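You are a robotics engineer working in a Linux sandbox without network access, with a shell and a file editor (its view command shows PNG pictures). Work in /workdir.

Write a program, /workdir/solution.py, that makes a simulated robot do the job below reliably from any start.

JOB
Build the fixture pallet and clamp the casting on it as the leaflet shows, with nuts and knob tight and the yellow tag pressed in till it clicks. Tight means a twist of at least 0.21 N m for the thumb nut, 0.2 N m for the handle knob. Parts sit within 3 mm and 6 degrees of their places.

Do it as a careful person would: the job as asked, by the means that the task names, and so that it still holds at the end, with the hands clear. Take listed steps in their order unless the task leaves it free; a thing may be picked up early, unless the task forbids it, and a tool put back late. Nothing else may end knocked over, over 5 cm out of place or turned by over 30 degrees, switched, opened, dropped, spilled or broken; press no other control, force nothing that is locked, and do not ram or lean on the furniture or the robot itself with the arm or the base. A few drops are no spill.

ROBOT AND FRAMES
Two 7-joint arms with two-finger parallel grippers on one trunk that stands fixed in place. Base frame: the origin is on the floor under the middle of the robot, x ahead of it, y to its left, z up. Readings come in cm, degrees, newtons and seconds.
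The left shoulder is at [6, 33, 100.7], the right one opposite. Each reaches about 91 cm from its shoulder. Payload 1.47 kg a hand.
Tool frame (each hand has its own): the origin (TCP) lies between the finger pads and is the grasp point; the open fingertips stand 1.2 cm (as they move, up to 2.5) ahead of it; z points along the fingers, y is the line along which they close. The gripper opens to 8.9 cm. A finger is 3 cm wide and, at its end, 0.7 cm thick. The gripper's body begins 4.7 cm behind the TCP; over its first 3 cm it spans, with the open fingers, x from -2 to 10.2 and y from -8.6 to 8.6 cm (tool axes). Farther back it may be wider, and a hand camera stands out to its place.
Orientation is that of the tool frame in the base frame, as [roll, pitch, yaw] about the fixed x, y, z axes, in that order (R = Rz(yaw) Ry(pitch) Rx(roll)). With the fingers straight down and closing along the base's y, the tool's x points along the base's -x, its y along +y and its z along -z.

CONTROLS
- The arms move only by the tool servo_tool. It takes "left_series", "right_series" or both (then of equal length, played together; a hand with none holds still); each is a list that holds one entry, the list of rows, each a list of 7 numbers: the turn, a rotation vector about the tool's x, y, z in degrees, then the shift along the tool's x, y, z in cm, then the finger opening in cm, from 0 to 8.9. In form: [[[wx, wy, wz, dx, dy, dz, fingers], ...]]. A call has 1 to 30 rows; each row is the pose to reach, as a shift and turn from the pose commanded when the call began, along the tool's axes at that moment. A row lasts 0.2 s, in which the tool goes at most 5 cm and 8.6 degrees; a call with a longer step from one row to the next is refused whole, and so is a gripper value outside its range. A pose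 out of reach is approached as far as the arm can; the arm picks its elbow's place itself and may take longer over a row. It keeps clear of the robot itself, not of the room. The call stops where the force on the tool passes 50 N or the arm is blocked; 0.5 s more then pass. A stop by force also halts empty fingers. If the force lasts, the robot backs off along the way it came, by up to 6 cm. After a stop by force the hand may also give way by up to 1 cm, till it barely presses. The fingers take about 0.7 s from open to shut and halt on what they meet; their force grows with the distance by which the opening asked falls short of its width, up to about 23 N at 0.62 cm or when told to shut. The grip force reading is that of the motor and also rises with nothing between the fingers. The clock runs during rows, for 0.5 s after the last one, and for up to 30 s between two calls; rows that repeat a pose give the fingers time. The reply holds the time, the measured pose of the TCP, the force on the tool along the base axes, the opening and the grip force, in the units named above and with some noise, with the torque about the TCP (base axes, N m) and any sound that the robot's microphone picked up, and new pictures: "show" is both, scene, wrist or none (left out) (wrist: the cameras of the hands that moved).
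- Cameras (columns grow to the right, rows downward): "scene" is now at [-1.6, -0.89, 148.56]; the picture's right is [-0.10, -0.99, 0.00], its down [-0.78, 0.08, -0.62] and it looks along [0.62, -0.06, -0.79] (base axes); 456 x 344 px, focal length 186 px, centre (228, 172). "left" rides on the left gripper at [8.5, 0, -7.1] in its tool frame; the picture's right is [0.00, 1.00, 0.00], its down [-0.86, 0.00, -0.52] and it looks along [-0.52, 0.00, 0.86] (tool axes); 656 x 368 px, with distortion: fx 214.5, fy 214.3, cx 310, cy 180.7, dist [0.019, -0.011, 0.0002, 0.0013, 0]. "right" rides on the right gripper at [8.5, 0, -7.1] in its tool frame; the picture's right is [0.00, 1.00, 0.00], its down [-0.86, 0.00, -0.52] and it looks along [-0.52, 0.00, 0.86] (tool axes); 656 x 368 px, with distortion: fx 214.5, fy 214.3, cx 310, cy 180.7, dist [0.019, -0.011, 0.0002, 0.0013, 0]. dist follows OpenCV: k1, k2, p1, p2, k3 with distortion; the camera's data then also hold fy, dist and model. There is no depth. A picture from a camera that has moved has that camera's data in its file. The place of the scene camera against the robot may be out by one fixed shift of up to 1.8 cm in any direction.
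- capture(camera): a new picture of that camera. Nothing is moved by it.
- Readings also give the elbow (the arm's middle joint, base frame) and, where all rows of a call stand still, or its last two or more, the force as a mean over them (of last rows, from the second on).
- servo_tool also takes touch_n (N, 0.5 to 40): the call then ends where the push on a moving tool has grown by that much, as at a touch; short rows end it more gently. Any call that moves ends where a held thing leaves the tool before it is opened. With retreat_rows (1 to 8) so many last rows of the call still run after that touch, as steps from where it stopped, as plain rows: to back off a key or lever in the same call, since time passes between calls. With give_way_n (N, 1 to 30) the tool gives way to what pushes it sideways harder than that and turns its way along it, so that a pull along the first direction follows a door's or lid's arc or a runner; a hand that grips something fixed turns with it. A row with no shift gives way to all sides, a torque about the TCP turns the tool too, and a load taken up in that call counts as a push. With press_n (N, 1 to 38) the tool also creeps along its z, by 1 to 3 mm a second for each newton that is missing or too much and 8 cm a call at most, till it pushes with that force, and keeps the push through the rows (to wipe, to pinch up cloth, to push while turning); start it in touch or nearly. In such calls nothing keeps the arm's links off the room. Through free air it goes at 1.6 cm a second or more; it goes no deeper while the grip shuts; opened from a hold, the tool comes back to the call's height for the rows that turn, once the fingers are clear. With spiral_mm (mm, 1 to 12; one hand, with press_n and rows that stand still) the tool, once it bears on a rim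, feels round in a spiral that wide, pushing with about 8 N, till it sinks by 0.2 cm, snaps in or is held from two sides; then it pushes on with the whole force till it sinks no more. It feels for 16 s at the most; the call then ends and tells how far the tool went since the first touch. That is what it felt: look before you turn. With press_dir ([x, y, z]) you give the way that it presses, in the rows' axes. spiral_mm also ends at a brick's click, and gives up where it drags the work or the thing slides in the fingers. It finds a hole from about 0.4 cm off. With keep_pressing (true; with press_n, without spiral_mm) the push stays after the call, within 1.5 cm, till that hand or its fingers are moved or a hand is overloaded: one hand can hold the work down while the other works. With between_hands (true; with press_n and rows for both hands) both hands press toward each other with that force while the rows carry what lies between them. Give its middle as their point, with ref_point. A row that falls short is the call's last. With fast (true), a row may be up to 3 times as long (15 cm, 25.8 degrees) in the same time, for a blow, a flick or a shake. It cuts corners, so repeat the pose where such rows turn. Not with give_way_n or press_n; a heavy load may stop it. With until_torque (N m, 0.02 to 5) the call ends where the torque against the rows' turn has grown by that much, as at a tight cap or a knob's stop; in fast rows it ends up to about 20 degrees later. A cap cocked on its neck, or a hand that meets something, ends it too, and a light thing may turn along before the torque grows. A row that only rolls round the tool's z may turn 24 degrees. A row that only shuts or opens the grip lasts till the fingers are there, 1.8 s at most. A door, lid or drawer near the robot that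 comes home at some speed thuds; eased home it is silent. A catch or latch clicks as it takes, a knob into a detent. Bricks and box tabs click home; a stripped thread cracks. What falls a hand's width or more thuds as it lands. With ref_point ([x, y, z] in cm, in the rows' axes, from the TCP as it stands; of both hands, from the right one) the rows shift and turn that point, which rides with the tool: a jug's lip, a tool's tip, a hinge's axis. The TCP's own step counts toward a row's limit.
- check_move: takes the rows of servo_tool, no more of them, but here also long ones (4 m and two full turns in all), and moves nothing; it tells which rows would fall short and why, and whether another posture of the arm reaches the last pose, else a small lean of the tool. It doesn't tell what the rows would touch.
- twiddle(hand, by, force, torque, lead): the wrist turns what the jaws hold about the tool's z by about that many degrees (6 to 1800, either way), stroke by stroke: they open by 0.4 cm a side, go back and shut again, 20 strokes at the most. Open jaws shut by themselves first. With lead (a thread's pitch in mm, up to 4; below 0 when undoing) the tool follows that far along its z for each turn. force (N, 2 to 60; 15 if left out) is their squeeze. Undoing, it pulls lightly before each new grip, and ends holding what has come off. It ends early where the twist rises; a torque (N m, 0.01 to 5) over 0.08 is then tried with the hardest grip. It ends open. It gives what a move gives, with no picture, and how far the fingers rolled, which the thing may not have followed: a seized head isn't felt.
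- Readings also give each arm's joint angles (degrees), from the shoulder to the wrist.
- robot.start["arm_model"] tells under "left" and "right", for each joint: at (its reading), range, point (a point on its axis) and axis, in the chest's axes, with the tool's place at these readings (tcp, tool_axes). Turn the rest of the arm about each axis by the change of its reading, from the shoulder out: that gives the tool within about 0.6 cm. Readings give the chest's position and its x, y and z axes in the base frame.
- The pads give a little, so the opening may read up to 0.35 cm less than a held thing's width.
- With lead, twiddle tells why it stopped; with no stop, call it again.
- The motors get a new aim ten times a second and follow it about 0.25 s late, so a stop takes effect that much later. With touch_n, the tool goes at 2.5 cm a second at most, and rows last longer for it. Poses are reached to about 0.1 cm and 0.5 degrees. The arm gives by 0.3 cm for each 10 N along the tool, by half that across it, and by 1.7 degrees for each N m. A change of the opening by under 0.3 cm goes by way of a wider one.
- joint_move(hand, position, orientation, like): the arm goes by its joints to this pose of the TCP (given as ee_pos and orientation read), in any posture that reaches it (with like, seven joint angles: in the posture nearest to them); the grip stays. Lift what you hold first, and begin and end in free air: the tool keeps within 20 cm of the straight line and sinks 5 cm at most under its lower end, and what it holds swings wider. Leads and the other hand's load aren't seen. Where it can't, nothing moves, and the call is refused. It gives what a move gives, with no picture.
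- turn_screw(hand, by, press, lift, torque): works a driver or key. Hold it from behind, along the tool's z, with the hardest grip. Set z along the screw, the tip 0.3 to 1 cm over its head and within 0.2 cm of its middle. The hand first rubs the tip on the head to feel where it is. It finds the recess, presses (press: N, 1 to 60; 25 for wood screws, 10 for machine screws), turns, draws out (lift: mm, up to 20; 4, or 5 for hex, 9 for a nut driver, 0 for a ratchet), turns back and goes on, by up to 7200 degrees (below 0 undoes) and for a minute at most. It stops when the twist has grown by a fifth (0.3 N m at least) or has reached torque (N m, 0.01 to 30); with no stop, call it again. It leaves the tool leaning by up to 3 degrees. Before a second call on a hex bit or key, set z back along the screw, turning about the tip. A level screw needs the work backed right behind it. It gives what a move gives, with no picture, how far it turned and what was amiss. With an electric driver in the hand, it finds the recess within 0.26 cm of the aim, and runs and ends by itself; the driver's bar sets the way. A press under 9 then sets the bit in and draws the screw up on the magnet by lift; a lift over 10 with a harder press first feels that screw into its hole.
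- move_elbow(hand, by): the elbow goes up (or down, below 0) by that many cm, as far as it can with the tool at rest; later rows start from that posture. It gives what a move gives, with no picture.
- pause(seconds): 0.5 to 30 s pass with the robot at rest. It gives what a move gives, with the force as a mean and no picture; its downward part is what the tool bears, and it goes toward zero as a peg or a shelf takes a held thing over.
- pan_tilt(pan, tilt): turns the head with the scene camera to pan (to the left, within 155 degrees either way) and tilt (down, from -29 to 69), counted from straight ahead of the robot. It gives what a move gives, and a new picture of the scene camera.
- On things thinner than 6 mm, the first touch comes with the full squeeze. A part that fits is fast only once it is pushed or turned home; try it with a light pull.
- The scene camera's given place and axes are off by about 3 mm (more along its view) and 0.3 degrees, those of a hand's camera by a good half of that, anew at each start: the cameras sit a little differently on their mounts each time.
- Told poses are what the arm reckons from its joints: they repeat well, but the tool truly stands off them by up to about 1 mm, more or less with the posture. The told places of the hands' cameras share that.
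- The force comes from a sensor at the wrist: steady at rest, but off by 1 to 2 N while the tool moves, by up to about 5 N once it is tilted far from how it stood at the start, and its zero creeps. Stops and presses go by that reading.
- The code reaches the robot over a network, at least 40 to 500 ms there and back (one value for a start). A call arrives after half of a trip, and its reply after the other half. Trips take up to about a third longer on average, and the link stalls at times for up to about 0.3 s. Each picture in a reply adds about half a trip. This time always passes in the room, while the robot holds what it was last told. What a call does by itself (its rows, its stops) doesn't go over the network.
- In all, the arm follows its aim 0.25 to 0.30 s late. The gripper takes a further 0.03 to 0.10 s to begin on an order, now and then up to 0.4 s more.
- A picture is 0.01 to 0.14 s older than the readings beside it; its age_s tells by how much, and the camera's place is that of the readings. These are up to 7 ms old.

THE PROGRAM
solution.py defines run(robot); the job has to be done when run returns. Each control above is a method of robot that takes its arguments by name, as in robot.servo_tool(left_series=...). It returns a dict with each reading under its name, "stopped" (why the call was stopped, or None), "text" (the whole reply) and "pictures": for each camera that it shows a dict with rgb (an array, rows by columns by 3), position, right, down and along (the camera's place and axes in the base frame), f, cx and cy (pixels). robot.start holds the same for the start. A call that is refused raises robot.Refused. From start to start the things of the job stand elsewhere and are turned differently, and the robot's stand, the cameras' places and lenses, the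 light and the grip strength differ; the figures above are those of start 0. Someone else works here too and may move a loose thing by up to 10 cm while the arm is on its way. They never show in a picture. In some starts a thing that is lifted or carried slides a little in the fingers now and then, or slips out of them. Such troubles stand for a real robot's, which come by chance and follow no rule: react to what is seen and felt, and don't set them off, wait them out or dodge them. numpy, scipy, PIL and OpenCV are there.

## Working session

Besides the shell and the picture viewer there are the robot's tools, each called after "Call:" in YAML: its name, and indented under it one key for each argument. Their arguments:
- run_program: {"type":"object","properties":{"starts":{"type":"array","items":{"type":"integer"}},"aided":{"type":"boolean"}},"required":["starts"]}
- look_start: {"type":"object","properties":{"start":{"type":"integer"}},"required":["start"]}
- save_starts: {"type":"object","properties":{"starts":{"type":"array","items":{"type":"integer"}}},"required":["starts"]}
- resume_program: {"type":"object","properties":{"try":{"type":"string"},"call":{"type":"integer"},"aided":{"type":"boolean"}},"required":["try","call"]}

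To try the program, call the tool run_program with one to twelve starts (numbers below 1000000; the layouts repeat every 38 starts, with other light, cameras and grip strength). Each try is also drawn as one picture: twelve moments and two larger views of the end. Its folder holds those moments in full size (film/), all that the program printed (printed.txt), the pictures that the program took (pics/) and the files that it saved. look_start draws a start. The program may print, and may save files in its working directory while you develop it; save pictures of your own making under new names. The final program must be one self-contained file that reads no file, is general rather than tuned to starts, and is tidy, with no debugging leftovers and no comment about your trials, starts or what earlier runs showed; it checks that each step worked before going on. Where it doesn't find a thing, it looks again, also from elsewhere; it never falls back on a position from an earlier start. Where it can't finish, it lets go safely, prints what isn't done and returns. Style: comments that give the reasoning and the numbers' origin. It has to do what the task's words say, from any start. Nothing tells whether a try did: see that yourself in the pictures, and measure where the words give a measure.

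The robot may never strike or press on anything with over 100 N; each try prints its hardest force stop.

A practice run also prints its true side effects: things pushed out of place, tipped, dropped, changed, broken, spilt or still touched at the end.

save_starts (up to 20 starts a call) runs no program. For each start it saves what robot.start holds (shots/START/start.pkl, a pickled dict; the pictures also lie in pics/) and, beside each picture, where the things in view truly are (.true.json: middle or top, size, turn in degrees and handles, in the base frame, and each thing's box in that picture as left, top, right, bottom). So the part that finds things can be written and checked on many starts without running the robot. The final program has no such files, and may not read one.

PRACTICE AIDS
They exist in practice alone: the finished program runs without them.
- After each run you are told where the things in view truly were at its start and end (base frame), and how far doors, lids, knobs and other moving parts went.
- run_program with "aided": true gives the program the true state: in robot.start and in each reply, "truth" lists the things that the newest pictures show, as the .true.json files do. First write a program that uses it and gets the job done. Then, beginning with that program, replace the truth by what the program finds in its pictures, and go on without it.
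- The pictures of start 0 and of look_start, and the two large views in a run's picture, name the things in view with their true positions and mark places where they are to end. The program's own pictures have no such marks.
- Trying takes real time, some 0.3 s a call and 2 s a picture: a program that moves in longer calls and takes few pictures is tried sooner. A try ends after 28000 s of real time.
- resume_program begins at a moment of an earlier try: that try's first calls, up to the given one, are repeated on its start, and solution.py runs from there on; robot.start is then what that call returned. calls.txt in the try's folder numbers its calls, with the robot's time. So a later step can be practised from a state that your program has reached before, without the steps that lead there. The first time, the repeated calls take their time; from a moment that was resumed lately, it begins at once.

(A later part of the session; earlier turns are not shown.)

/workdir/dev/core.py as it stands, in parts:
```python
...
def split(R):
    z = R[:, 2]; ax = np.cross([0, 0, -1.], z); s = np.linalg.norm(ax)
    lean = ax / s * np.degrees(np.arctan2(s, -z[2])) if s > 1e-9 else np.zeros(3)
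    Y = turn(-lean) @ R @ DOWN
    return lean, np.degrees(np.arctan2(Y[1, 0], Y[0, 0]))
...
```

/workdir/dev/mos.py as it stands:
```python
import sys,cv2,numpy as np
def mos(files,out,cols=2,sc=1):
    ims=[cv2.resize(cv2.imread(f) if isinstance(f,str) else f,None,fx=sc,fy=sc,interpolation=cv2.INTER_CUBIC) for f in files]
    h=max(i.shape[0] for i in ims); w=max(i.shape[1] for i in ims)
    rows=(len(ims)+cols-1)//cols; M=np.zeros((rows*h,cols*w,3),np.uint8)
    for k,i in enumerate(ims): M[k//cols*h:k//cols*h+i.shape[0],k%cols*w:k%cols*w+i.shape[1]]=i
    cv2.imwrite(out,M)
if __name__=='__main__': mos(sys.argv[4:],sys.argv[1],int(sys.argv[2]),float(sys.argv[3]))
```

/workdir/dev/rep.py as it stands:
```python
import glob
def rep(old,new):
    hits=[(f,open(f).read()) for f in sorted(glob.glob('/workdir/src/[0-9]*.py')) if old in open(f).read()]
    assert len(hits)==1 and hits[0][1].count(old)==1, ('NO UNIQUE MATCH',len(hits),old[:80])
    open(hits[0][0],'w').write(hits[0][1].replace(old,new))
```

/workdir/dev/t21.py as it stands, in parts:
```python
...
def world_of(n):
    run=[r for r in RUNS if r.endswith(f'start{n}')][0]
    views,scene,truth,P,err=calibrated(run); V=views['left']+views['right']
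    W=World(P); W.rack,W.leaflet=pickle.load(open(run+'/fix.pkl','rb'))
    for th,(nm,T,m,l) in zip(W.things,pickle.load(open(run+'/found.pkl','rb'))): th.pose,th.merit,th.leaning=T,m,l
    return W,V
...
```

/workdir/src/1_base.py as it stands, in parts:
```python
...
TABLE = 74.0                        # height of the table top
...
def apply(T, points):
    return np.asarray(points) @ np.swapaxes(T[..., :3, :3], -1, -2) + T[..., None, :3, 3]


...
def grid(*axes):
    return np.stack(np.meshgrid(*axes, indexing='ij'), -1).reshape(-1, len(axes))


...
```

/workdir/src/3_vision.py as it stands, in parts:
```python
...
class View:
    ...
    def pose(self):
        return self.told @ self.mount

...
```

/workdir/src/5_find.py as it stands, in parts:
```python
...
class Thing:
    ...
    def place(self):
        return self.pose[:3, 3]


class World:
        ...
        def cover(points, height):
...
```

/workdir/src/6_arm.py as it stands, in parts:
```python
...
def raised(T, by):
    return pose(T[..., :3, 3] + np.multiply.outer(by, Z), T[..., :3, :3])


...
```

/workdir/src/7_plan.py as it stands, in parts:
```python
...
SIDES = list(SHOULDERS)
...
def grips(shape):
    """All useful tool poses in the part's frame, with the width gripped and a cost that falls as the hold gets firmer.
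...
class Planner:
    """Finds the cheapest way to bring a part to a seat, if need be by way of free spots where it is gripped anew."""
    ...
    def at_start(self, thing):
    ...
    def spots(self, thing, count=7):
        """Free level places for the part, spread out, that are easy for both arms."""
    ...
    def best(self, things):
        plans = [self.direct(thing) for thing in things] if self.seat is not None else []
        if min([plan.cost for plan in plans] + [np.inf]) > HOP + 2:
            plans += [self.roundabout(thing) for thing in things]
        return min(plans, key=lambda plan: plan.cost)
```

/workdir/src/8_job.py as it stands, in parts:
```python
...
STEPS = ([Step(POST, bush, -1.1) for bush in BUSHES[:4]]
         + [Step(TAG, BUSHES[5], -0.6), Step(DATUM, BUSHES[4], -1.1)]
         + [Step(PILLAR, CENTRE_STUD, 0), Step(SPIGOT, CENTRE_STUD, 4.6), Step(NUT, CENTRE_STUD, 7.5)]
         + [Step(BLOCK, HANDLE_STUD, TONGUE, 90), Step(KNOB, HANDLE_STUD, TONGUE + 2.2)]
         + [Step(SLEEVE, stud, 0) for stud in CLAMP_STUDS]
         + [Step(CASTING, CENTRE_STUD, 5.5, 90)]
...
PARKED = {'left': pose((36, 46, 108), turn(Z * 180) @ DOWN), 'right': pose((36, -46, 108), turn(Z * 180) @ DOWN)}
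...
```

```bash
cd /workdir; cat src/3_vision.py src/4_world.py; cat dev/footer.py; cat dev/t12.py
```

```text
# ---------------------------------------------------------------- pictures

def ramp(value, low, high):
    return np.clip((value - low) / (high - low), 0, 1)


def blur(image, sigma):
    return cv2.GaussianBlur(image, (0, 0), sigma)


def sample(image, u, v):
    return cv2.remap(image, u.astype(np.float32), v.astype(np.float32), cv2.INTER_LINEAR)


def edge_field(image):
    """Edge strength and direction as a vector at twice the angle, so that dark-on-light equals light-on-dark.

    It is divided by the contrast nearby: faint steel on the grey table then counts like orange on blue.
    """
    dx, dy = (cv2.Scharr(image, -1, *d, scale=1 / 32) for d in ((1, 0), (0, 1)))
    xx, xy, yy = ((a * b).sum(2) for a, b in ((dx, dx), (dx, dy), (dy, dy)))
    contrast = blur(xx + yy, 2.5) + 3 * np.median((xx + yy)[::4, ::4]) + 0.5
    return np.dstack([xx - yy, 2 * xy]) / (2 * contrast[..., None])


class View:
    """One picture, freed of distortion, with its camera's pose and the maps that shapes are matched against."""

    def __init__(self, picture, mount=None, opening=None):
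        self.K = np.array([[picture['f'], 0, picture['cx']], [0, picture.get('fy', picture['f']), picture['cy']],
                           [0, 0, 1.]])
        size = picture['rgb'].shape[1::-1]
        maps = cv2.initUndistortRectifyMap(self.K, np.array(picture.get('dist', [0] * 5), float), None, self.K,
                                           size, cv2.CV_32FC1)
        self.rgb = cv2.remap(np.asarray(picture['rgb']), *maps, cv2.INTER_CUBIC, borderMode=cv2.BORDER_REPLICATE)
        self.told = pose(picture['position'], np.transpose([picture['right'], picture['down'], picture['along']]))
        self.mount = np.eye(4) if mount is None else mount
        free = np.zeros(size[::-1], np.uint8)
        free[3:-3, 3:-3] = 1
        if opening is not None:
            free[-24:] = 0          # the gripper's body
            self.hide_fingers(free, opening)
        self.free = self.open = free      # free of the gripper; and also of tall things in the way

    @property
    def pose(self):
        return self.told @ self.mount

    @property
    def eye(self):
        return self.pose[:3, 3]

    def hide_fingers(self, free, opening):
        axes = np.array([[0, 1, 0], [-0.857, 0, -0.515], [-0.515, 0, 0.857]])   # the camera in the tool frame
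        for low, high in gripper_boxes(opening)[:10]:
            q = (grid(*zip(low, high)) - CAMERA) @ axes.T @ self.K.T
            cv2.fillConvexPoly(free, cv2.convexHull(np.round(q[:, :2] / q[:, 2:]).astype(np.int32)), 0)
        free[:] = cv2.erode(free, np.ones((7, 7), np.uint8))

    def project(self, points, T=None):
        """Column, row and depth of points given in the base frame, or in the frames T."""
        M = (self.K @ inverse(self.pose)[:3] @ (np.eye(4) if T is None else T)).astype(np.float32)
        q = M[..., :3] @ np.swapaxes(np.asarray(points, np.float32), -1, -2) + M[..., 3:]
        depth = np.maximum(q[..., 2, :], 0.1)
        return q[..., 0, :] / depth, q[..., 1, :] / depth, depth

    def sees(self, points):
        u, v, depth = self.project(np.reshape(points, (-1, 3)))
        rows, columns = self.free.shape
        return (depth > 3) & (self.open[np.clip(v, 0, rows - 1).astype(int), np.clip(u, 0, columns - 1).astype(int)] > 0)

    def hide(self, bodies):
        self.open = self.free.copy()
        for points in bodies:
            u, v, depth = self.project(points)
            if depth.min() > 2:
                outline = cv2.convexHull(np.c_[u, v].astype(np.int32))
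                cv2.fillConvexPoly(self.open, outline, 0)
                cv2.polylines(self.open, [outline], True, 0, 5)

    def from_above(self, middle, half, scale):
        """Grey picture of a level square round middle; rows run along x and columns along y."""
        a = np.arange(-int(half * scale), int(half * scale) + 1) / scale
        u, v, _ = self.project(grid(a, a, [0]) + middle)
        return sample(self.rgb, u.reshape(len(a), -1), v.reshape(len(a), -1)).astype(np.float32).mean(2)

    # Each map takes up to 3 MB, so only about as many are kept as one search of the table's 18 pictures needs.

    @functools.lru_cache(60)
    def edges(self, softness, kind):
        """The edges and whether a pixel is free, as suits a 'plain', a 'coloured' or a 'glaring' part."""
        if softness:
            gain = np.float32([np.hypot(1, softness / 1.1)] * 2 + [1])      # makes up for what the blur takes
            return blur(self.edges(0, kind), softness) * gain
        image = self.rgb.astype(np.float32)
        if kind == 'glaring':       # the streak along a lying steel bar would pass for its side
            grey = image.mean(2)
            table = cv2.medianBlur(cv2.resize(grey, None, fx=1 / 8, fy=1 / 8, interpolation=cv2.INTER_AREA).astype(np.uint8), 9)
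            table = np.maximum(cv2.resize(table, grey.shape[::-1]), np.median(grey[::4, ::4]))
            image *= np.minimum(1, 1.05 * table / (grey + 0.01))[..., None]
        field = edge_field(blur(image, 0.7))
        if kind == 'coloured':      # edges of hue know neither shadow nor glare
            field = 0.7 * field + 0.4 * edge_field(blur(self.balanced()[..., :2] * 150, 0.7))
        return np.dstack([field * self.free[..., None], self.free]).astype(np.float32)

    @functools.lru_cache(20)
    def balanced(self):
        """Log red/green, log blue/green and log brightness, each against the grey of the surroundings."""
        r, g, b = cv2.split(np.log(blur(self.rgb.astype(np.float32), 0.7) + 8))
        planes = np.dstack([r - g, b - g, np.maximum(r, np.maximum(g, b))])
        some = planes[::4, ::4][self.free[::4, ::4] > 0]
        grey = some[(np.abs(some[:, 0] - some[:, 1]) < 0.4) & (some[:, 2] > 4.5)]
        return planes - (np.median(grey, 0) if len(grey) > 200 else np.float32([0, 0, 5.1]))

    @functools.lru_cache(20)
    def colour(self, name):
        """How well each pixel fits a colour, 0 to 1, paired with whether it is free of the gripper."""
        return np.dstack([COLOURS[name](*cv2.split(self.balanced())) * self.free, self.free]).astype(np.float32)

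    @functools.lru_cache(20)
    def redness(self):
        return np.dstack([blur(self.balanced()[..., 0], 1.0), self.free]).astype(np.float32)

    def busy(self):
        """The density of edges round each pixel."""
        return blur(np.linalg.norm(self.edges(1.5, 'plain')[..., :2], axis=2) ** 2, 6)

    def around(self, name):
        """The share of a colour and the density of edges round each pixel, and whether it is free."""
        return np.dstack([blur(self.colour(name)[..., 0], 3), self.busy, self.free]).astype(np.float32)


def lying_bar(shape, poses):
    return shape in (POST, SLEEVE) and abs(poses[0, 2, 2]) < 0.6


def match(shape, poses, views, softness=0, thin=1):
    """For each pose: how well the shape's outline lies on edges, how well its colour fits, and the pixels of outline seen."""
    sums = np.zeros((4, len(poses)))
    kind = 'coloured' if shape.colour in BRIGHT else 'glaring' if lying_bar(shape, poses) else 'plain'
    for view in views:
        shown = np.flatnonzero(view.sees(poses[:, :3, 3])) if len(poses) > 500 else np.arange(len(poses))
        for chunk in np.array_split(shown, len(shown) // 1000 + 1) if len(shown) else []:
            T, which = shape.facing(poses[chunk], view.eye)
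            edges = shape.outlines[which, ::thin]
            u, v, depth = view.project(edges[..., :3], T)
            du, dv, _ = view.project(edges[..., :3] + edges[..., 3:], T)
            du, dv = du - u, dv - v
            length = np.hypot(du, dv) + 1e-6
            found = sample(view.edges(softness, kind), u, v)
            weight = length * thin * (depth > 3)
            along = (found[..., 0] * (dv * dv - du * du) - found[..., 1] * 2 * du * dv) / length ** 2
            sums[:2, chunk] += (weight * along).sum(1), (weight * found[..., 2]).sum(1)
            u, v, depth = view.project(shape.inside, T)
            sums[2:, chunk] += (sample(view.colour(shape.colour), u, v) / depth[..., None]).sum(1).T
    # The added 30 pixels of outline keep a scrap at the picture's border from scoring high.
    return sums[0] / (sums[1] + 30), sums[2] / (sums[3] + 1e-6), sums[1]


def warmth(shape, poses, views):
    """How clearly a lying steel bar stands out on both sides.

    Its outline drowns in its own shadow and glare, but it mirrors the room and so is some 3 % redder than the table.
    """
    radius, low, high = shape.solids[0]
    points = grid([0], np.array([-1.6, -0.45, 0.45, 1.6]) * radius, np.linspace(low + 0.3, high - 0.3, 6))
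    sums = np.zeros((2, len(poses)))
    for view in views:
        shown = np.flatnonzero(view.sees(poses[:, :3, 3]))
        for chunk in np.array_split(shown, len(shown) // 5000 + 1) if len(shown) else []:
            u, v, depth = view.project(points, shape.facing(poses[chunk], view.eye)[0])
            red, free = np.moveaxis(sample(view.redness(), u, v).reshape(-1, 4, 6, 2), -1, 0)
            sides = np.clip((red[:, 1:3].mean(1, keepdims=True) - red[:, ::3]) / 0.025, -0.5, 1)
            weight = free.min(1) / depth.mean(1, keepdims=True)
            sums[:, chunk] += (weight * (sides.mean(1) + sides.min(1)) / 2).sum(1), weight.sum(1)
    return sums[0] / (sums[1] + 0.05)


def merit(shape, poses, views, softness=0, thin=1, held=False):
    """About 0.5 to 0.9 for a part that is really there, and up to 0.35 for chance."""
    edge, colour, _ = match(shape, poses, views, softness, thin)
    score = edge + 0.6 * (np.minimum(colour, 0.85) - 0.85)
    if lying_bar(shape, poses) and not held:
        score += 0.5 * (warmth(shape, poses, views) - 0.35)
    return score


def fit(shape, start, views, reach, axes=np.eye(3), rounds=7, cost=None, held=False):
    """The best pose near start, by cross-entropy search, and its merit.

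    reach holds the spreads of shift and turn along the given axes; a zero keeps that freedom fixed.
    cost gives a penalty for poses that are unlikely.
    """
    reach = np.array(reach, float)
    loose = np.flatnonzero(reach)
    mean, spread = np.zeros(len(loose)), np.diag(reach[loose] ** 2)
    pixel = min(np.linalg.norm(v.eye - start[:3, 3]) / v.K[0, 0] for v in views)
    lever = np.array([1, 1, 1] + [np.radians(shape.radius) * 0.6] * 3)[loose] / pixel

    def moved(steps):
        full = np.zeros((len(steps), 6))
        full[:, loose] = steps
        return pose(start[:3, 3] + full[:, :3] @ axes.T, turn(full[:, 3:] @ axes.T) @ start[:3, :3])

    for left in range(rounds, 0, -1):
        pixels = np.sqrt(np.mean(np.diag(spread) * lever ** 2))
        softness = 0 if left < 3 or pixels < 1.5 else 1.5 if pixels < 4 else 3
        steps = RANDOM.multivariate_normal(mean, spread, 30 * len(loose))
        poses = moved(steps)
        score = merit(shape, poses, views, softness, 2 if softness else 1, held) - (cost(poses) if cost else 0)
        best = steps[np.argsort(-score)[:4 * len(loose)]]
        mean, spread = best.mean(0), 0.15 * spread + np.cov(best.T, bias=True)
    best = moved([mean])
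    if shape in (CASTING, FINGER) and reach[5]:
        best[0] = (by_lugs if shape is CASTING else by_hole)(best[0], views)
    return best[0], merit(shape, best, views, held=held)[0] - (cost(best)[0] if cost else 0)


def by_lugs(T, views):
    """The casting's pose, turned so that the lugs' dark holes lie amid their bright rims; its outline hardly tells."""
    poses, score = T @ spin(Z, np.arange(-18, 18, 0.5)), 0
    points = (LUGS[:, None] + np.vstack([[0, 0, 0], circle(0.42, 0, 6)])).reshape(-1, 3)
    for view in views:
        u, v, _ = view.project(points, poses)
        light, free = (sample(image, u, v).reshape(len(poses), -1, 7) for image in (view.balanced()[..., 2], view.open))
        score += (np.clip(light[..., 1:].mean(2) - light[..., 0], -0.3, 0.6) * free.min(2)).sum(1)
    return poses[np.argmax(score)]


def by_hole(T, views):
    """The clamp finger's pose, turned end for end if its face is clearly less even where the hole should not be."""
    poses, uneven = T @ spin(Z, [0, 180]), np.zeros(2)
    for view in views:
        facing = unit(view.eye - T[:3, 3]) @ T[:3, 2]
        u, v, depth = view.project(np.vstack([circle(r, 0.5 * np.sign(facing), 8, -1.1) for r in (0.1, 0.35, 0.6)]), poses)
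        uneven += sample(view.balanced(), u, v).std(1).sum(1) * sample(view.open, u, v).min() * facing ** 2 / depth.mean()
    return poses[int(uneven[1] > 1.15 * uneven[0])]


# ---------------------------------------------------------------- the pallet

PLATE = 77.2        # height of the pallet's top
# The bushes in the pallet's frame (x away from the robot), with the radii of their bright rings.
BUSHES = np.array([[7.4, 4.0, 0], [7.4, -4.0, 0], [-7.4, 4.0, 0], [-7.4, -4.0, 0], [10.6, -6.6, 0], [-10.4, 6.2, 0]])
BUSH_RINGS = [(0.62, 1.03)] * 5 + [(0.85, 1.25)]


def peak(score):
    """Where a map is highest, to a fraction of a cell, counted from its middle; None if on its border."""
    i, j = np.unravel_index(score.argmax(), score.shape)
    if not (0 < i < score.shape[0] - 1 and 0 < j < score.shape[1] - 1):
        return None
    shift = [0.5 * (a - c) / (a - 2 * b + c - 1e-9) for a, b, c in (score[i - 1:i + 2, j], score[i, j - 1:j + 2])]
    return np.array([i, j]) + shift - (np.array(score.shape) - 1) / 2


def rough_pallet(scene):
    """The pallet within about 3 cm, as the dark plate with its tongue in the head's picture."""
    middle = np.array([60, 5, PLATE])
    template = np.ones((82, 47), np.float32)        # 2 cells a cm, centred on the plate
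    template[16:66, 6:41] = template[5:16, 14:33] = 0
    score = cv2.matchTemplate(np.log(scene.from_above(middle, 48, 2) + 10), template[:72], cv2.TM_CCOEFF_NORMED)
    found = peak(score)
    if found is None or score.max() < 0.5:
        return None
    return pose(middle + np.r_[found / 2 + (2.5, 0), 0])


def sight_bushes(view, pallet, slack):
    """The pixels of the bushes that show whole within slack of where they are expected."""
    sightings = []
    for k, place in enumerate(apply(pallet, BUSHES)):
        if view.sees(place + circle(1.6, 0, 6)).all() and angle(view.eye - place, Z) < 58:
            inner, outer = BUSH_RINGS[k]
            a = np.arange(-int(12 * outer + 5), int(12 * outer + 5) + 1) / 12
            radius = np.hypot(*np.meshgrid(a, a))
            template = blur(((radius > inner) & (radius < outer)).astype(np.float32), 1.2)
            score = cv2.matchTemplate(view.from_above(place, outer + 0.45 + slack, 12), template, cv2.TM_CCOEFF_NORMED)
            found = peak(score)
            if found is not None and score.max() > 0.8:
                u, v, _ = view.project([place + np.r_[found / 12, 0]])
                sightings.append((k, u[0], v[0]))
    return sightings


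def small(step):
    """A pose from a shift and a turn."""
    return pose(step[:3], turn(step[3:6]))


def calibrate(views, pallet):
    """Finds the pallet and how each camera truly sits on its hand, from the bushes seen at many turns of the wrists.

    views maps each hand to its views, which get the corrected mounts. Returns the pallet, what each arm's own
    error adds to its place, and the number of sightings by the worse camera.
    """
    def unpack(v):
        return pose(pallet[:3, 3] + v[:3], turn(Z * v[3]) @ pallet[:3, :3]), v[4:16].reshape(2, 6), v[16:].reshape(2, 3)

    def misses(v):
        place, mounts, errors = unpack(v)
        # The cameras are off by about 0.2 cm and 0.2 degrees, the arms by up to 0.1 cm, a sighting by 0.3 pixels.
        rows = [v[4:16] / 0.2, v[16:] / 0.06, [(place[2, 3] - PLATE) / 0.03]]
        for side, mount, error in zip(views, mounts, errors):
            for view, sightings in seen[side]:
                view.mount = small(mount)
                u, w, _ = view.project(apply(place, BUSHES[sightings[:, 0].astype(int)]) + error)
                rows += [(u - sightings[:, 1]) / 0.3, (w - sightings[:, 2]) / 0.3]
        return np.concatenate(rows)

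    # Bushes lie 3.7 cm apart at the least, so first try starts that are near enough not to mix them up.
    starts = [pose(np.r_[shift, 0]) @ pallet for shift in grid((-3, -1.5, 0, 1.5, 3), (-1.5, 0, 1.5))]
    pallet = max(starts, key=lambda T: sum(len(sight_bushes(v, T, 1.1)) for side in views for v in views[side]))
    for slack in (1.3, 0.4):
        seen = {side: [(v, np.array(s)) for v in views[side] if (s := sight_bushes(v, pallet, slack))] for side in views}
        result = least_squares(lambda v: misses(v - 10), np.full(22, 10.), loss='soft_l1', diff_step=1e-3)
        pallet, mounts, errors = unpack(result.x - 10)
        for side, mount in zip(views, mounts):
            for view in views[side]:
                view.mount = small(mount)
    return pallet, dict(zip(views, errors)), min(sum(len(s) for _, s in seen[side]) for side in views)



# ================================================================ development only
import base64, os, pickle, time, traceback, zlib
np.set_printoptions(precision=2, suppress=True, linewidth=200)
DEV = dict(n=0, t=0.0, snaps=[], sheet=0, mishaps=0, job=None, real=time.time(), cpu=time.process_time())
SHAPES = {s.name: s for s in RESTS}
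Thing.__repr__ = lambda t: f'<{t.shape.name} ' + ('?' if t.pose is None else f'{t.place} z{t.pose[:3, 2]} yaw {bearing(t.pose[:3, 0]):.0f} m{t.merit:.2f}' + ' lean' * t.leaning + ' placed' * t.placed) + '>'
World.__repr__ = lambda w: '\n    '.join([f'rack {None if w.rack is None else (w.rack[:3, 3], bearing(w.rack[:3, 0]))} leaflet {w.leaflet[:3, 3]}'] + [repr(t) for t in w.things])
Plan.__repr__ = lambda p: f'{p.thing} {p.side} cost {p.cost:.1f} ' + (f'final {p.final} lean {angle(p.grasp[:3, 2], -Z):.0f}->{angle((p.goal @ inverse(p.hold))[:3, 2], -Z):.0f} w {p.width} hold {p.hold[:3, 3]} goal {p.goal[:3, 3]}' if np.isfinite(p.cost) else '')


class Spy:
    def __init__(self, robot):
        self.robot, self.start, self.Refused = robot, robot.start, robot.Refused

    def __getattr__(self, name):
        def call(**k):
            short = {a: (f'{len(b[0])}rows last {np.round(b[0][-1], 2).tolist()}' if a.endswith('series') else b) for a, b in k.items() if b != 'none'}
            try:
                r = getattr(self.robot, name)(**k)
            except Exception as e:
                note('REFUSED', name, short, e)
                raise
            DEV['n'] += 1
            DEV['t'] = r.get('time_s', DEV['t'])
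            sides = [s for s in SIDES if s + '_series' in k or k.get('hand') == s]
            text = ' | '.join(l for l in r['text'].splitlines() if not l.startswith(('left_', 'right_', 'time_s', 'chest', 'head')) and 'joints allow' not in l)
            DEV['truth'] = r.get('truth') or DEV.get('truth')
            for s in sides:
                arm = DEV['job'].arms[s]
                if arm.held and r.get('truth'):
                    at = pose(np.array(r[s + '_ee_pos']) - arm.error, Rotation.from_euler('xyz', r[s + '_orientation'], degrees=True).as_matrix())
                    text = true_of(arm.held.shape, at @ arm.hold, at[:3, :3]) + ' ' + text
            with open('calls.log', 'a') as f:
                f.write(f"{DEV['n']} t={DEV['t']} real={time.time() - DEV['real']:.0f} {name} {short} " + ' '.join(
                    f"p={r[s + '_ee_pos']} o={r[s + '_orientation']} F={r[s + '_force']} T={r[s + '_torque']} gap={r[s + '_finger_gap']} j={r[s + '_joint angles']}" for s in sides) + f' {text}\n')
            return r
        return call


def true_of(shape, T, axes=np.eye(3)):
    mine = [t for t in DEV.get('truth') or [] if shape.name in t['name']]
    t = min(mine, key=lambda t: np.linalg.norm(t['centre'] - T[:3, 3]), default=None)
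    if t is None or np.linalg.norm(t['centre'] - T[:3, 3]) > 6:
        return ''
    return f"TRUE{(t['centre'] - T[:3, 3]) @ axes} tilt {t['tilt']}/{angle(T[:3, 2], Z):.0f}" + ('' if shape.round else f" yaw {wrap(t['yaw'] - bearing(T[:3, 0]), 36 if shape is CASTING else 180):.0f}")


def note(*a):
    with open('notes.txt', 'a') as f:
        f.write(f"[{DEV['n']} {DEV['t']:.0f}s cpu{time.process_time() - DEV['cpu']:.0f}] " + ' '.join(f'{x:.2f}' if isinstance(x, float) else str(x) for x in a) + '\n')
    if a[0] == 'MISHAP':
        DEV['mishaps'] += 1
        if DEV['mishaps'] >= CONFIG.get('mishaps', 99):
            raise SystemError('too many mishaps')


def snap(text, shape, T, view, prior=None, size=200):
    k = DEV['sheet'] * 40 + len(DEV['snaps'])
    note(f'  snap{k}', shape.name, text, true_of(shape, T))
    pickle.dump(dict(k=k, text=text, shape=shape.name, T=T, prior=prior, told=view.told, mount=view.mount, free=cv2.imencode('.png', view.open)[1], call=DEV['n']), open('snaps.pkl', 'ab'))
    u, v, d = view.project(T[None, :3, 3])
    half = (shape.radius * 1.3 + .8) * view.K[0, 0] / d[0]
    s = size / 2 / half
    A = np.array([[s, 0, size / 2 - s * u[0]], [0, s, size / 2 - s * v[0]]])
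    im = (255 * (cv2.warpAffine(view.rgb[:, :, ::-1], A, (size, size), flags=cv2.INTER_CUBIC) / 255.) ** .8).astype(np.uint8)
    TT, E = shape.facing(T[None], view.eye)
    E = shape.outlines[E]
    u, v, _ = view.project(E[..., :3], TT)
    for a, b, w in zip(u[0], v[0], np.abs(E[..., 3:]).sum(-1)[0]):
        if w:
            cv2.circle(im, (int((a * s + A[0, 2]) * 16), int((b * s + A[1, 2]) * 16)), 12, (255, 0, 255), -1, cv2.LINE_AA, 4)
    for c, w in (((0, 0, 0), 3), ((0, 255, 255), 1)):
        cv2.putText(im, f"{k} c{DEV['n']} {' '.join(text.split()[:2])}", (2, 12), 0, .42, c, w)
    DEV['snaps'].append(im)
    ims = DEV['snaps'] + [0 * im] * (-len(DEV['snaps']) % 8)
    cv2.imwrite(f"snaps{DEV['sheet']}.jpg", np.vstack([np.hstack(ims[i:i + 8]) for i in range(0, len(ims), 8)]), [cv2.IMWRITE_JPEG_QUALITY, 92])
    if len(DEV['snaps']) == 40:
        DEV['snaps'], DEV['sheet'] = [], DEV['sheet'] + 1


def checkpoint(job, step):
    w = job.world
    state = dict(n=DEV['n'], step=STEPS.index(step), pallet=w.pallet, rack=w.rack, leaflet=w.leaflet,
                 things=[{k: v for k, v in vars(t).items() if k not in ('shape', 'views')} for t in w.things],
                 arms={s: (a.mount, a.error, a.aim, a.opening) for s, a in job.arms.items()})
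    pickle.dump(state, open(f"state{state['step']:02d}.pkl", 'wb'))
    note(f"=== step {state['step']} {step.shape.name} real {time.time() - DEV['real']:.0f}")


def restore(job, state):
    job.world = w = World(state['pallet'])
    w.rack, w.leaflet, DEV['n'] = state['rack'], state['leaflet'], state['n']
    for t, d in zip(w.things, state['things']):
        vars(t).update(d)
    for s, a in job.arms.items():
        a.mount, a.error, a.aim, a.opening = state['arms'][s]
        a.read(a.reply)


def begin(job, left):
    DEV['job'] = job
    if 'steps' in CONFIG:
        left[:] = [STEPS[i] for i in CONFIG['steps']]
    if 'state' in CONFIG:
        state = pickle.loads(zlib.decompress(base64.b64decode(CONFIG['state'])))
        left[:] = [s for s in left if STEPS.index(s) >= state['step']]
        job.survey = lambda: restore(job, state)


_run = run


def run(robot):
    try:
        _run(Spy(robot))
    except Exception:
        note('CRASH', traceback.format_exc())
        print(traceback.format_exc()[-100:])
    note('END real', time.time() - DEV['real'])
    print(f"sim {DEV['t']:.0f} real {time.time() - DEV['real']:.0f} cpu {time.process_time() - DEV['cpu']:.0f} calls {DEV['n']}")
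"""offline planner test: plays the whole job on the survey data with ideal moves"""
from lib import *
cv2.setNumThreads(1)
class A: pass
def one(run):
    views,scene,truth,P,err=calibrated(run); W=World(P); W.rack,W.leaflet=pickle.load(open(run+'/fix.pkl','rb'))
    for th,(n,T,m,l) in zip(W.things,pickle.load(open(run+'/found.pkl','rb'))): th.pose,th.merit,th.leaning=T,m,l
    arms={s:A() for s in SIDES}
    for s in SIDES: arms[s].at=PARKED[s]; arms[s].side=s
    J=Job.__new__(Job); J.world=W; J.arms=arms
    out=f'{run.split("start")[1]} {P[0,3]:.0f},{P[1,3]:.0f}:'; t0=time.time()
    for st in STEPS:
        seat=P@st.seat; pl=Planner(W,arms,st.shape,raised(seat,st.drop),st.lift,st.screwed)
        things=[t for t in W.things if t.shape is st.shape and not t.placed and t.pose is not None]
        before=out; worst=0; out+=' '+st.shape.name.split()[-1][:4]+':'
        if not things: out+='NONE'; continue
        for hop in range(4):
            p=pl.best(things)
            if not np.isfinite(p.cost): worst=9; out+=f'INF(goal {pl.at_goal.min():.1f}, start {[float(pl.at_start(t)[1].min().round(1)) for t in things]} {[t.place.round(1).tolist() for t in things]})'; break
            out+=f'{p.side[0]}{p.cost:.1f}'
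            a,b=angle(p.grasp[:3,2],-Z),angle((p.goal@inverse(p.hold))[:3,2],-Z)
            worst=max(worst,p.cost,3.5*(max(a,b)>31))
            if a>1 or b>1: out+=f'[{a:.0f},{b:.0f}]'
            p.thing.pose=p.goal; p.thing.leaning=False; things=[p.thing]
            if p.final: break
            out+='>'
        p.thing.pose=seat; p.thing.placed=True
        if st.screwed:
            try:
                arm,tool,stroke=J.screwing_grip(p.thing,seat,arms[p.side]); out+=f'({arm.side[0]}{stroke}@{angle(tool[:3,2],-Z):.0f})'; worst=max(worst,3.5*(stroke<100))
            except Mishap as m: out+='(NOSCREW)'; worst=9
        if worst<3.5: out=before
    return out+f' {time.time()-t0:.0f}s'
if __name__=='__main__':
    from multiprocessing import Pool
    with Pool(2) as p:
        for o in p.imap(one,RUNS if len(sys.argv)<2 else [r for r in RUNS if r.split('start')[1] in sys.argv[1:]]): print(o)
```

```bash
cd /workdir/dev; cat lib.py | head -40; python - <<'E'
from rep import rep
rep("""        cover(apply(self.pallet, grid((-18.5, 15), (-10, 10), [0])), TABLE + 1.8)      # the rail under it
""","""        cover(apply(self.pallet, grid((0, 14.3), (-5.5, 5.5), [0])), TABLE + 1.8)      # the base under it
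""")
E
time python t12.py 1 2 3 5 6 7 9 11 18 21 22 24 26 28 31 36 37
```

```text
import glob, json, pickle, sys, time, os
sys.path.insert(0,'/workdir/dev')
for f in sorted(glob.glob('/workdir/src/[0-9]*.py')): exec(compile(open(f).read(), f, 'exec'))
from mos import mos
np.set_printoptions(precision=2, suppress=True, linewidth=200)
def loadpic(path):
    d=json.load(open(path.replace('.png','.json'))); d['rgb']=cv2.imread(path)[:,:,::-1].copy(); return d
def draw(shape,T,view,half=None,size=240,col=(255,0,255),gamma=.8):
    u,v,d=view.project(T[None,:3,3]); half=half or (shape.radius*1.35+.3)*view.K[0,0]/d[0]
    s=size/2/half; A=np.array([[s,0,size/2-s*u[0]],[0,s,size/2-s*v[0]]])
    im=cv2.warpAffine(view.rgb[:,:,::-1],A,(size,size),flags=cv2.INTER_CUBIC); im=(255*(im/255.)**gamma).astype(np.uint8)
    if col:
        TT,E=shape.facing(T[None],view.eye); E=shape.outlines[E]; u,v,_=view.project(E[...,:3],TT); vis=np.abs(E[...,3:]).sum(-1)
        for a,b,w in zip(u[0],v[0],vis[0]):
            if w: cv2.circle(im,(int((a*s+A[0,2])*16),int((b*s+A[1,2])*16)),16,col,-1,cv2.LINE_AA,4)
    return im
def label(im,t): cv2.putText(im,t,(2,12),0,.42,(0,0,0),3); cv2.putText(im,t,(2,12),0,.42,(0,255,255),1); return im
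RUNS=sorted(glob.glob('/workdir/runs/011_*')+glob.glob('/workdir/runs/008_*')+glob.glob('/workdir/runs/01[56]_*'),key=lambda r:int(r.split('start')[1]))
def survey_data(run):
    views={s:[View(loadpic(f),opening=8.9) for f in sorted(glob.glob(f'{run}/pics/*_{s}.png'))[1:]] for s in ('left','right')}
    scene=View(loadpic(sorted(glob.glob(f'{run}/pics/*_scene.png'))[-1]))
    truth=pickle.load(open(f'{run}/truth.pkl','rb')) if os.path.exists(f'{run}/truth.pkl') else []
    truth=[dict(t,name=t['name'].replace('data ','')) for t in truth if 'pallet' not in t['name']]
    return views,scene,truth
def calibrated(run):
    views,scene,truth=survey_data(run); f=f'{run}/cal.pkl'
    if not os.path.exists(f):
        P,err,n=calibrate(views,rough_pallet(scene)); pickle.dump((P,err,{s:views[s][0].mount for s in views}),open(f,'wb'))
    P,err,m=pickle.load(open(f,'rb'))
    for s in views:
        for v in views[s]: v.mount=m[s]
    return views,scene,truth,P,err
KINDS={s.name:s for s in (POST,TAG,DATUM,PILLAR,SPIGOT,NUT,BLOCK,KNOB,SLEEVE,CASTING,FINGER,WASHER)}
def best_views(views,p,n=4):
    vs=[v for v in views if v.sees(p)[0]]
    return sorted(vs,key=lambda v:np.linalg.norm(v.eye-p))[:n]
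def plane_pic(views,T,w,h,s):
    """median picture of the rectangle +-w/2 (x, rows) by +-h/2 (y, columns) in frame T"""
    a=-(np.arange(int(w*s))+.5)/s+w/2; b=-(np.arange(int(h*s))+.5)/s+h/2
    P=apply(T,grid(a,b,[0])); st=[]
1 58,1: fing:r7.2>l2.0 fing:INF(goal 0.4, start [0.4] [[36.0, -18.6, 74.9]]) 7s
2 63,-4: ball:r4.9[45,45] fing:l4.0[15,15] fing:INF(goal 0.4, start [2.2] [[57.4, -17.9, 75.4]]) nut:r2.8[30,30](r90@30) 6s
3 58,11: ball:r3.3[45,45] fing:r3.6[30,30] fing:INF(goal 0.4, start [inf] [[46.6, -3.2, 75.3]]) nut:l4.5[30,30](l285@0) nut:l6.0>l2.9[60,30](l300@0) 7s
5 68,1: post:r8.9[30,60]>r3.0[30,60] post:INF(goal 0.0, start [inf] [[83.8, -36.8, 75.0]]) tag:r4.0[30,30] ball:r4.8[60,60] slee:r4.4[45,45] fing:r6.9>l3.3[30,30] wash:l4.0[30,30] 7s
6 68,11: post:r2.5[45,45] tag:r3.4[45,45] ball:INF(goal 2.4, start [inf] [[83.3, -29.5, 76.7]]) slee:r6.6[15,15]>l2.5[30,30] fing:r7.7>l3.2[30,30] fing:INF(goal 0.4, start [inf] [[56.5, -1.6, 74.5]]) nut:r8.2[45,45]>l2.4[30,30](l120@30) nut:l5.4[60,60](l300@0) 12s
7 63,6: post:r4.2[30,30] ball:r3.7[45,45] slee:r3.9[45,45] fing:INF(goal 0.4, start [2.7] [[50.7, -39.6, 74.5]]) 6s
9 63,6: ball:l10.3[45,45]>r3.6[45,45] pill:r6.4[15,15]>r2.6[60,30] slee:r3.9[45,45] fing:l3.5[43,15] fing:INF(goal 0.4, start [inf] [[48.1, -8.0, 74.5]]) nut:l3.9[15,15](l135@15) 7s
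11 63,6: post:r6.1>r3.0[30,60] post:r8.7[30,30]>r3.3[60,30] ball:r4.4[60,60] pill:INF(goal 0.4, start [inf] [[83.2, -34.8, 75.8]]) slee:r4.2[30,30] nut:r4.0>l1.7[15,15](l135@15) 7s
18 63,1: post:r4.4[45,45] tag:INF(goal 0.4, start [inf] [[90.3, -33.8, 74.8]]) ball:r3.6[45,45] fing:INF(goal 0.6, start [inf, 1.8] [[58.7, -43.4, 74.5], [42.0, -34.3, 74.6]]) nut:r3.7[30,30](r60@30) 6s
21 53,11: post:r6.4[15,15]>r3.4[60,30] fing:INF(goal 0.4, start [inf] [[44.3, -2.2, 74.5]]) 6s
22 58,11: post:r3.4[30,60] ball:r3.4[45,45] slee:r3.5[30,30] fing:INF(goal 0.4, start [inf] [[58.5, -1.3, 74.5]]) nut:r3.7[15,15]>l0.3(l285@0) nut:l6.4[15,15]>l3.2[60,30](l300@0) 7s
24 53,11: post:l7.4[15,15]>r3.3[60,30] pill:r3.6[45,45] 6s
26 68,6: post:INF(goal 0.0, start [inf] [[91.4, -18.3, 77.3]]) ball:INF(goal 2.0, start [inf] [[84.5, -0.4, 76.7]]) slee:r5.2[45,45] fing:l4.1[45,45] nut:l3.7[30,30](l105@30) 10s
28 63,1: post:r4.1[45,45] ball:r4.1[60,60] pill:INF(goal 0.5, start [3.4] [[78.9, -30.5, 75.8]]) 6s
31 63,1: tag:INF(goal 0.4, start [inf] [[77.1, -29.6, 74.8]]) ball:r3.6[45,45] fing:INF(goal 0.6, start [0.9, 3.1] [[61.8, -17.9, 76.1], [73.8, -43.4, 74.5]]) nut:INF(goal 0.0, start [2.7] [[73.5, -11.0, 74.8]])(l300@0) 7s
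36 53,11: fing:INF(goal 0.4, start [inf] [[43.1, -2.6, 74.5]]) 6s
37 53,6: post:INF(goal 0.0, start [2.3] [[53.8, -40.8, 75.0]]) 6s
real	1m4.791s
user	2m2.254s
sys	0m0.746s
```

```bash
cd /workdir/dev; cat t21.py; python t21.py 5:84,-37 6:83,-29.5 11:83,-35 18:90,-34 26:91,-18 26:84.5,0 28:79,-30.5 31:77,-29.6 31:73.5,-11 37:54,-41 1:36,-18.6 7:50.7,-39.6
```

```text
"""close top views with the height map's contours: n:x,y ..."""
from lib import *
def world_of(n):
    run=[r for r in RUNS if r.endswith(f'start{n}')][0]
    views,scene,truth,P,err=calibrated(run); V=views['left']+views['right']
    W=World(P); W.rack,W.leaflet=pickle.load(open(run+'/fix.pkl','rb'))
    for th,(nm,T,m,l) in zip(W.things,pickle.load(open(run+'/found.pkl','rb'))): th.pose,th.merit,th.leaning=T,m,l
    return W,V
if __name__=='__main__':
    ims=[]
    for a in sys.argv[1:]:
        n,c=a.split(':'); c=np.array([float(x) for x in c.split(',')]+[74.8]); W,V=world_of(n); s=18
        v=min((v for v in V if v.sees(c)[0]),key=lambda v:angle(v.eye-c,Z)); im=plane_pic([v],pose(c),16,16,s); im=(255*(im/255.)**.7).astype(np.uint8)
        a=-(np.arange(16*s)+.5)/s+8; H=Obstacles(W.heights()).top(grid(a,a,[0])+c,0).reshape(len(a),-1)
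        e=(abs(H-np.roll(H,1,0))>.3)|(abs(H-np.roll(H,1,1))>.3); im[e]=(255,0,255)
        ims.append(label(im,f'{n} {c[:2]}'))
    mos(ims,'/tmp/v.png',5)
```

View /tmp/v.png

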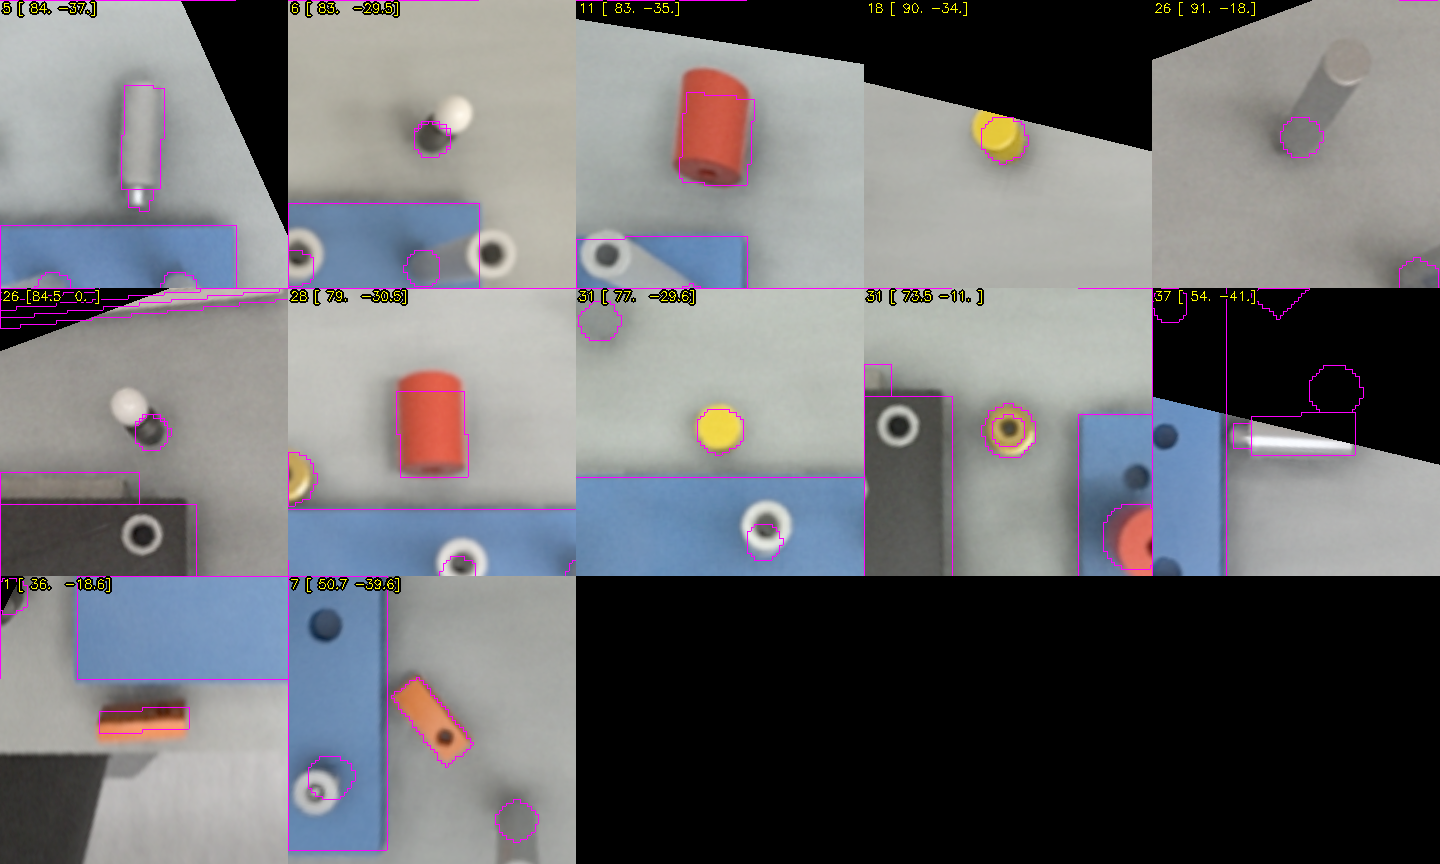

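```bash
cd /workdir/dev; cat > t22.py <<'E'
"""why no plan: n:step[:x,y]"""
from t21 import *
class A: pass
def setup(n,k):
    W,V=world_of(n); arms={s:A() for s in SIDES}
    for s in SIDES: arms[s].at=PARKED[s]; arms[s].side=s
    return W,arms
def play(W,k,keep):
    for st in STEPS[:k]:
        things=[t for t in W.things if t.shape is st.shape and not t.placed and t.pose is not None and t is not keep]
        if things: things[0].pose=W.pallet@st.seat; things[0].placed=True
def desc(shape,g):
    H,Wd,C=grips(shape); T=H[g]; return f'(p{np.degrees(np.arctan2(np.hypot(T[0,2],T[1,2]),-T[2,2])):.0f} w{Wd[g]} t{T[:3,3]} c{C[g]:.1f})'
if __name__=='__main__':
  for a in sys.argv[1:]:
    n,k,c=a.split(':'); k=int(k); c=np.array([float(x) for x in c.split(',')]); W,arms=setup(n,k); st=STEPS[k]
    th=min((t for t in W.things if t.shape is st.shape and t.pose is not None),key=lambda t:np.linalg.norm(t.place[:2]-c)); play(W,k,th)
    pl=Planner(W,arms,st.shape,raised(W.pallet@st.seat,st.drop),st.lift,st.screwed)
    starts,table=pl.at_start(th); print('==',a,st.shape.name,th.place,th.pose[:3,2],'lean' if th.leaning else '', 'n grips',len(grips(st.shape)[0]))
    ok=np.flatnonzero(np.isfinite(table).any((0,1))); print(' start ok',len(ok),[desc(st.shape,g)+f'{table[:,:,g].min():.1f}' for g in ok[np.argsort(table[:,:,ok].min((0,1)))][:4]])
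    ok2=np.flatnonzero(np.isfinite(pl.at_goal).any((0,1))); print(' goal ok',len(ok2),'common',len(set(ok)&set(ok2)), 'best', pl.best([th]).cost)
    sp,_=pl.spots(th); print(' spots',np.round(sp,0).tolist())
E
python t22.py 1:15:36,-18.6 2:15:57.4,-17.9 7:15:50.7,-39.6 18:15:58.7,-43.4 18:15:42,-34 28:6:79,-30.5 31:15:61.8,-17.9 31:15:73.8,-43.4 31:8:73.5,-11 37:3:53.8,-40.8
```

```text
== 1:15:36,-18.6 clamp finger [ 36.05 -18.59  74.9 ] [-1.   -0.06  0.  ]  n grips 1632
 start ok 88 ['(p90 w4.8 t[-0.   -1.78  0.5 ] c0.2)0.4', '(p90 w4.8 t[ 0.    1.78 -0.5 ] c0.2)0.4', '(p75 w4.8 t[ 0.    1.85 -0.02] c0.2)0.6', '(p90 w4.8 t[-0.   -1.78  0.  ] c0.0)0.7']
 goal ok 153 common 0 best inf
 spots [[39.0, -10.0, 74.0], [39.0, 12.0, 74.0], [39.0, 20.0, 74.0], [42.0, -19.0, 76.0], [46.0, 17.0, 74.0], [49.0, -19.0, 76.0], [54.0, 17.0, 74.0]]
== 2:15:57.4,-17.9 clamp finger [ 57.44 -17.93  75.35] [-0.01 -0.39 -0.92] lean n grips 1632
 start ok 17 ['(p45 w1.8 t[ 0.71 -0.    2.12] c0.7)2.2', '(p45 w1.8 t[ 0.42 -0.    1.84] c0.4)2.4', '(p60 w1.8 t[1.23 0.   1.87] c0.6)2.4', '(p45 w1.8 t[ 0.57 -0.    1.98] c0.5)2.4']
 goal ok 186 common 0 best inf
 spots [[44.0, 7.0, 74.0], [44.0, 15.0, 74.0], [44.0, -15.0, 74.0], [51.0, 12.0, 74.0], [44.0, 22.0, 74.0], [51.0, 19.0, 74.0], [59.0, 12.0, 74.0]]
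== 7:15:50.7,-39.6 clamp finger [ 50.67 -39.6   74.5 ] [0. 0. 1.]  n grips 1632
 start ok 1 ['(p45 w1.8 t[-0.85  0.    2.26] c1.0)2.7']
 goal ok 139 common 1 best inf
 spots [[44.0, -5.0, 74.0], [47.0, -14.0, 76.0], [44.0, 17.0, 74.0], [54.0, -14.0, 76.0], [47.0, -22.0, 76.0], [44.0, 25.0, 74.0], [51.0, 22.0, 74.0]]
== 18:15:58.7,-43.4 clamp finger [ 58.72 -43.43  74.5 ] [0. 0. 1.]  n grips 1632
 start ok 0 []
 goal ok 168 common 0 best inf
 spots [[44.0, -10.0, 74.0], [44.0, 12.0, 74.0], [44.0, 20.0, 74.0], [47.0, -19.0, 76.0], [51.0, 17.0, 74.0], [54.0, -19.0, 76.0], [44.0, 27.0, 74.0]]
== 18:15:42,-34 clamp finger [ 41.99 -34.28  74.62] [ 0.3  -0.01  0.95] lean n grips 1632
 start ok 2 ['(p0 w4.8 t[-0.   -1.    1.98] c1.0)1.8', '(p15 w4.8 t[-0.   -1.48  1.65] c1.0)1.9']
 goal ok 168 common 1 best 2.2159359598019837
 spots [[44.0, -10.0, 74.0], [44.0, 12.0, 74.0], [44.0, 20.0, 74.0], [47.0, -19.0, 76.0], [51.0, 17.0, 74.0], [54.0, -19.0, 76.0], [44.0, 27.0, 74.0]]
== 28:6:79,-30.5 centre pillar [ 78.92 -30.48  75.78] [1.   0.04 0.  ]  n grips 676
 start ok 3 ['(p75 w3.55 t[-2.24  0.    0.6 ] c1.5)3.4', '(p75 w3.55 t[-1.84  0.   -1.37] c1.4)3.9', '(p75 w3.55 t[-2.26  0.   -0.64] c2.0)4.2']
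 goal ok 164 common 0 best inf
 spots [[46.0, 11.0, 74.0], [48.0, -19.0, 76.0], [51.0, 17.0, 74.0], [56.0, -19.0, 76.0], [59.0, 17.0, 74.0], [48.0, -27.0, 76.0], [51.0, 26.0, 74.0]]
== 31:15:61.8,-17.9 clamp finger [ 61.76 -17.91  76.1 ] [0. 0. 1.]  n grips 1632
 start ok 27 ['(p0 w1.8 t[0.  0.  2.2] c0.7)0.9', '(p0 w1.8 t[-0.5  0.   2.2] c0.9)1.1', '(p0 w1.8 t[ 0.5 -0.   2.2] c0.9)1.1', '(p0 w1.8 t[-1.   0.   2.2] c1.1)1.3']
 goal ok 188 common 27 best 1.3232699570905635
 spots [[44.0, -10.0, 74.0], [44.0, 12.0, 74.0], [44.0, 20.0, 74.0], [47.0, -19.0, 76.0], [51.0, 17.0, 74.0], [54.0, -19.0, 76.0], [44.0, 27.0, 74.0]]
== 31:15:73.8,-43.4 clamp finger [ 73.82 -43.36  74.5 ] [0. 0. 1.]  n grips 1632
 start ok 4 ['(p0 w4.8 t[-0.   -1.    1.98] c1.0)3.1', '(p0 w4.8 t[-0.   -1.    1.98] c1.0)3.1', '(p15 w4.8 t[-0.   -0.45  2.17] c1.0)3.2', '(p15 w4.8 t[-0.   -0.45  2.17] c1.0)3.2']
 goal ok 188 common 4 best 3.4591926479199646
 spots [[44.0, -10.0, 74.0], [44.0, 12.0, 74.0], [44.0, 20.0, 74.0], [47.0, -19.0, 76.0], [51.0, 17.0, 74.0], [54.0, -19.0, 76.0], [44.0, 27.0, 74.0]]
== 31:8:73.5,-11 thumb nut [ 73.53 -11.05  74.8 ] [ 0. -0. -1.]  n grips 746
 start ok 5 ['(p150 w2.75 t[-0.22  0.   -2.08] c1.0)2.4', '(p150 w2.75 t[ 0.22  0.   -2.08] c1.0)2.4', '(p135 w2.75 t[-0.83  0.   -1.94] c1.0)2.7', '(p165 w2.75 t[ 0.4   0.   -2.06] c1.0)3.5']
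 goal ok 84 common 0 best inf
 spots [[44.0, -12.0, 74.0], [44.0, 12.0, 74.0], [44.0, 20.0, 74.0], [48.0, -18.0, 76.0], [51.0, 17.0, 74.0], [56.0, -18.0, 76.0], [47.0, -25.0, 76.0]]
== 37:3:53.8,-40.8 rest post [ 53.83 -40.83  75.05] [ 0.02 -1.    0.  ]  n grips 1314
 start ok 14 ['(p75 w2.1 t[ 1.81  0.   -0.58] c1.2)2.3', '(p75 w2.1 t[-1.81  0.   -0.58] c1.2)2.3', '(p90 w2.1 t[ 1.7  0.  -1. ] c1.2)2.6', '(p90 w2.1 t[-1.7  0.  -1. ] c1.2)2.6']
 goal ok 373 common 0 best inf
 spots [[41.0, -16.0, 76.0], [36.0, 19.0, 74.0], [36.0, -5.0, 74.0], [49.0, -16.0, 76.0], [41.0, -23.0, 76.0], [43.0, 20.0, 74.0], [49.0, -23.0, 76.0]]
```

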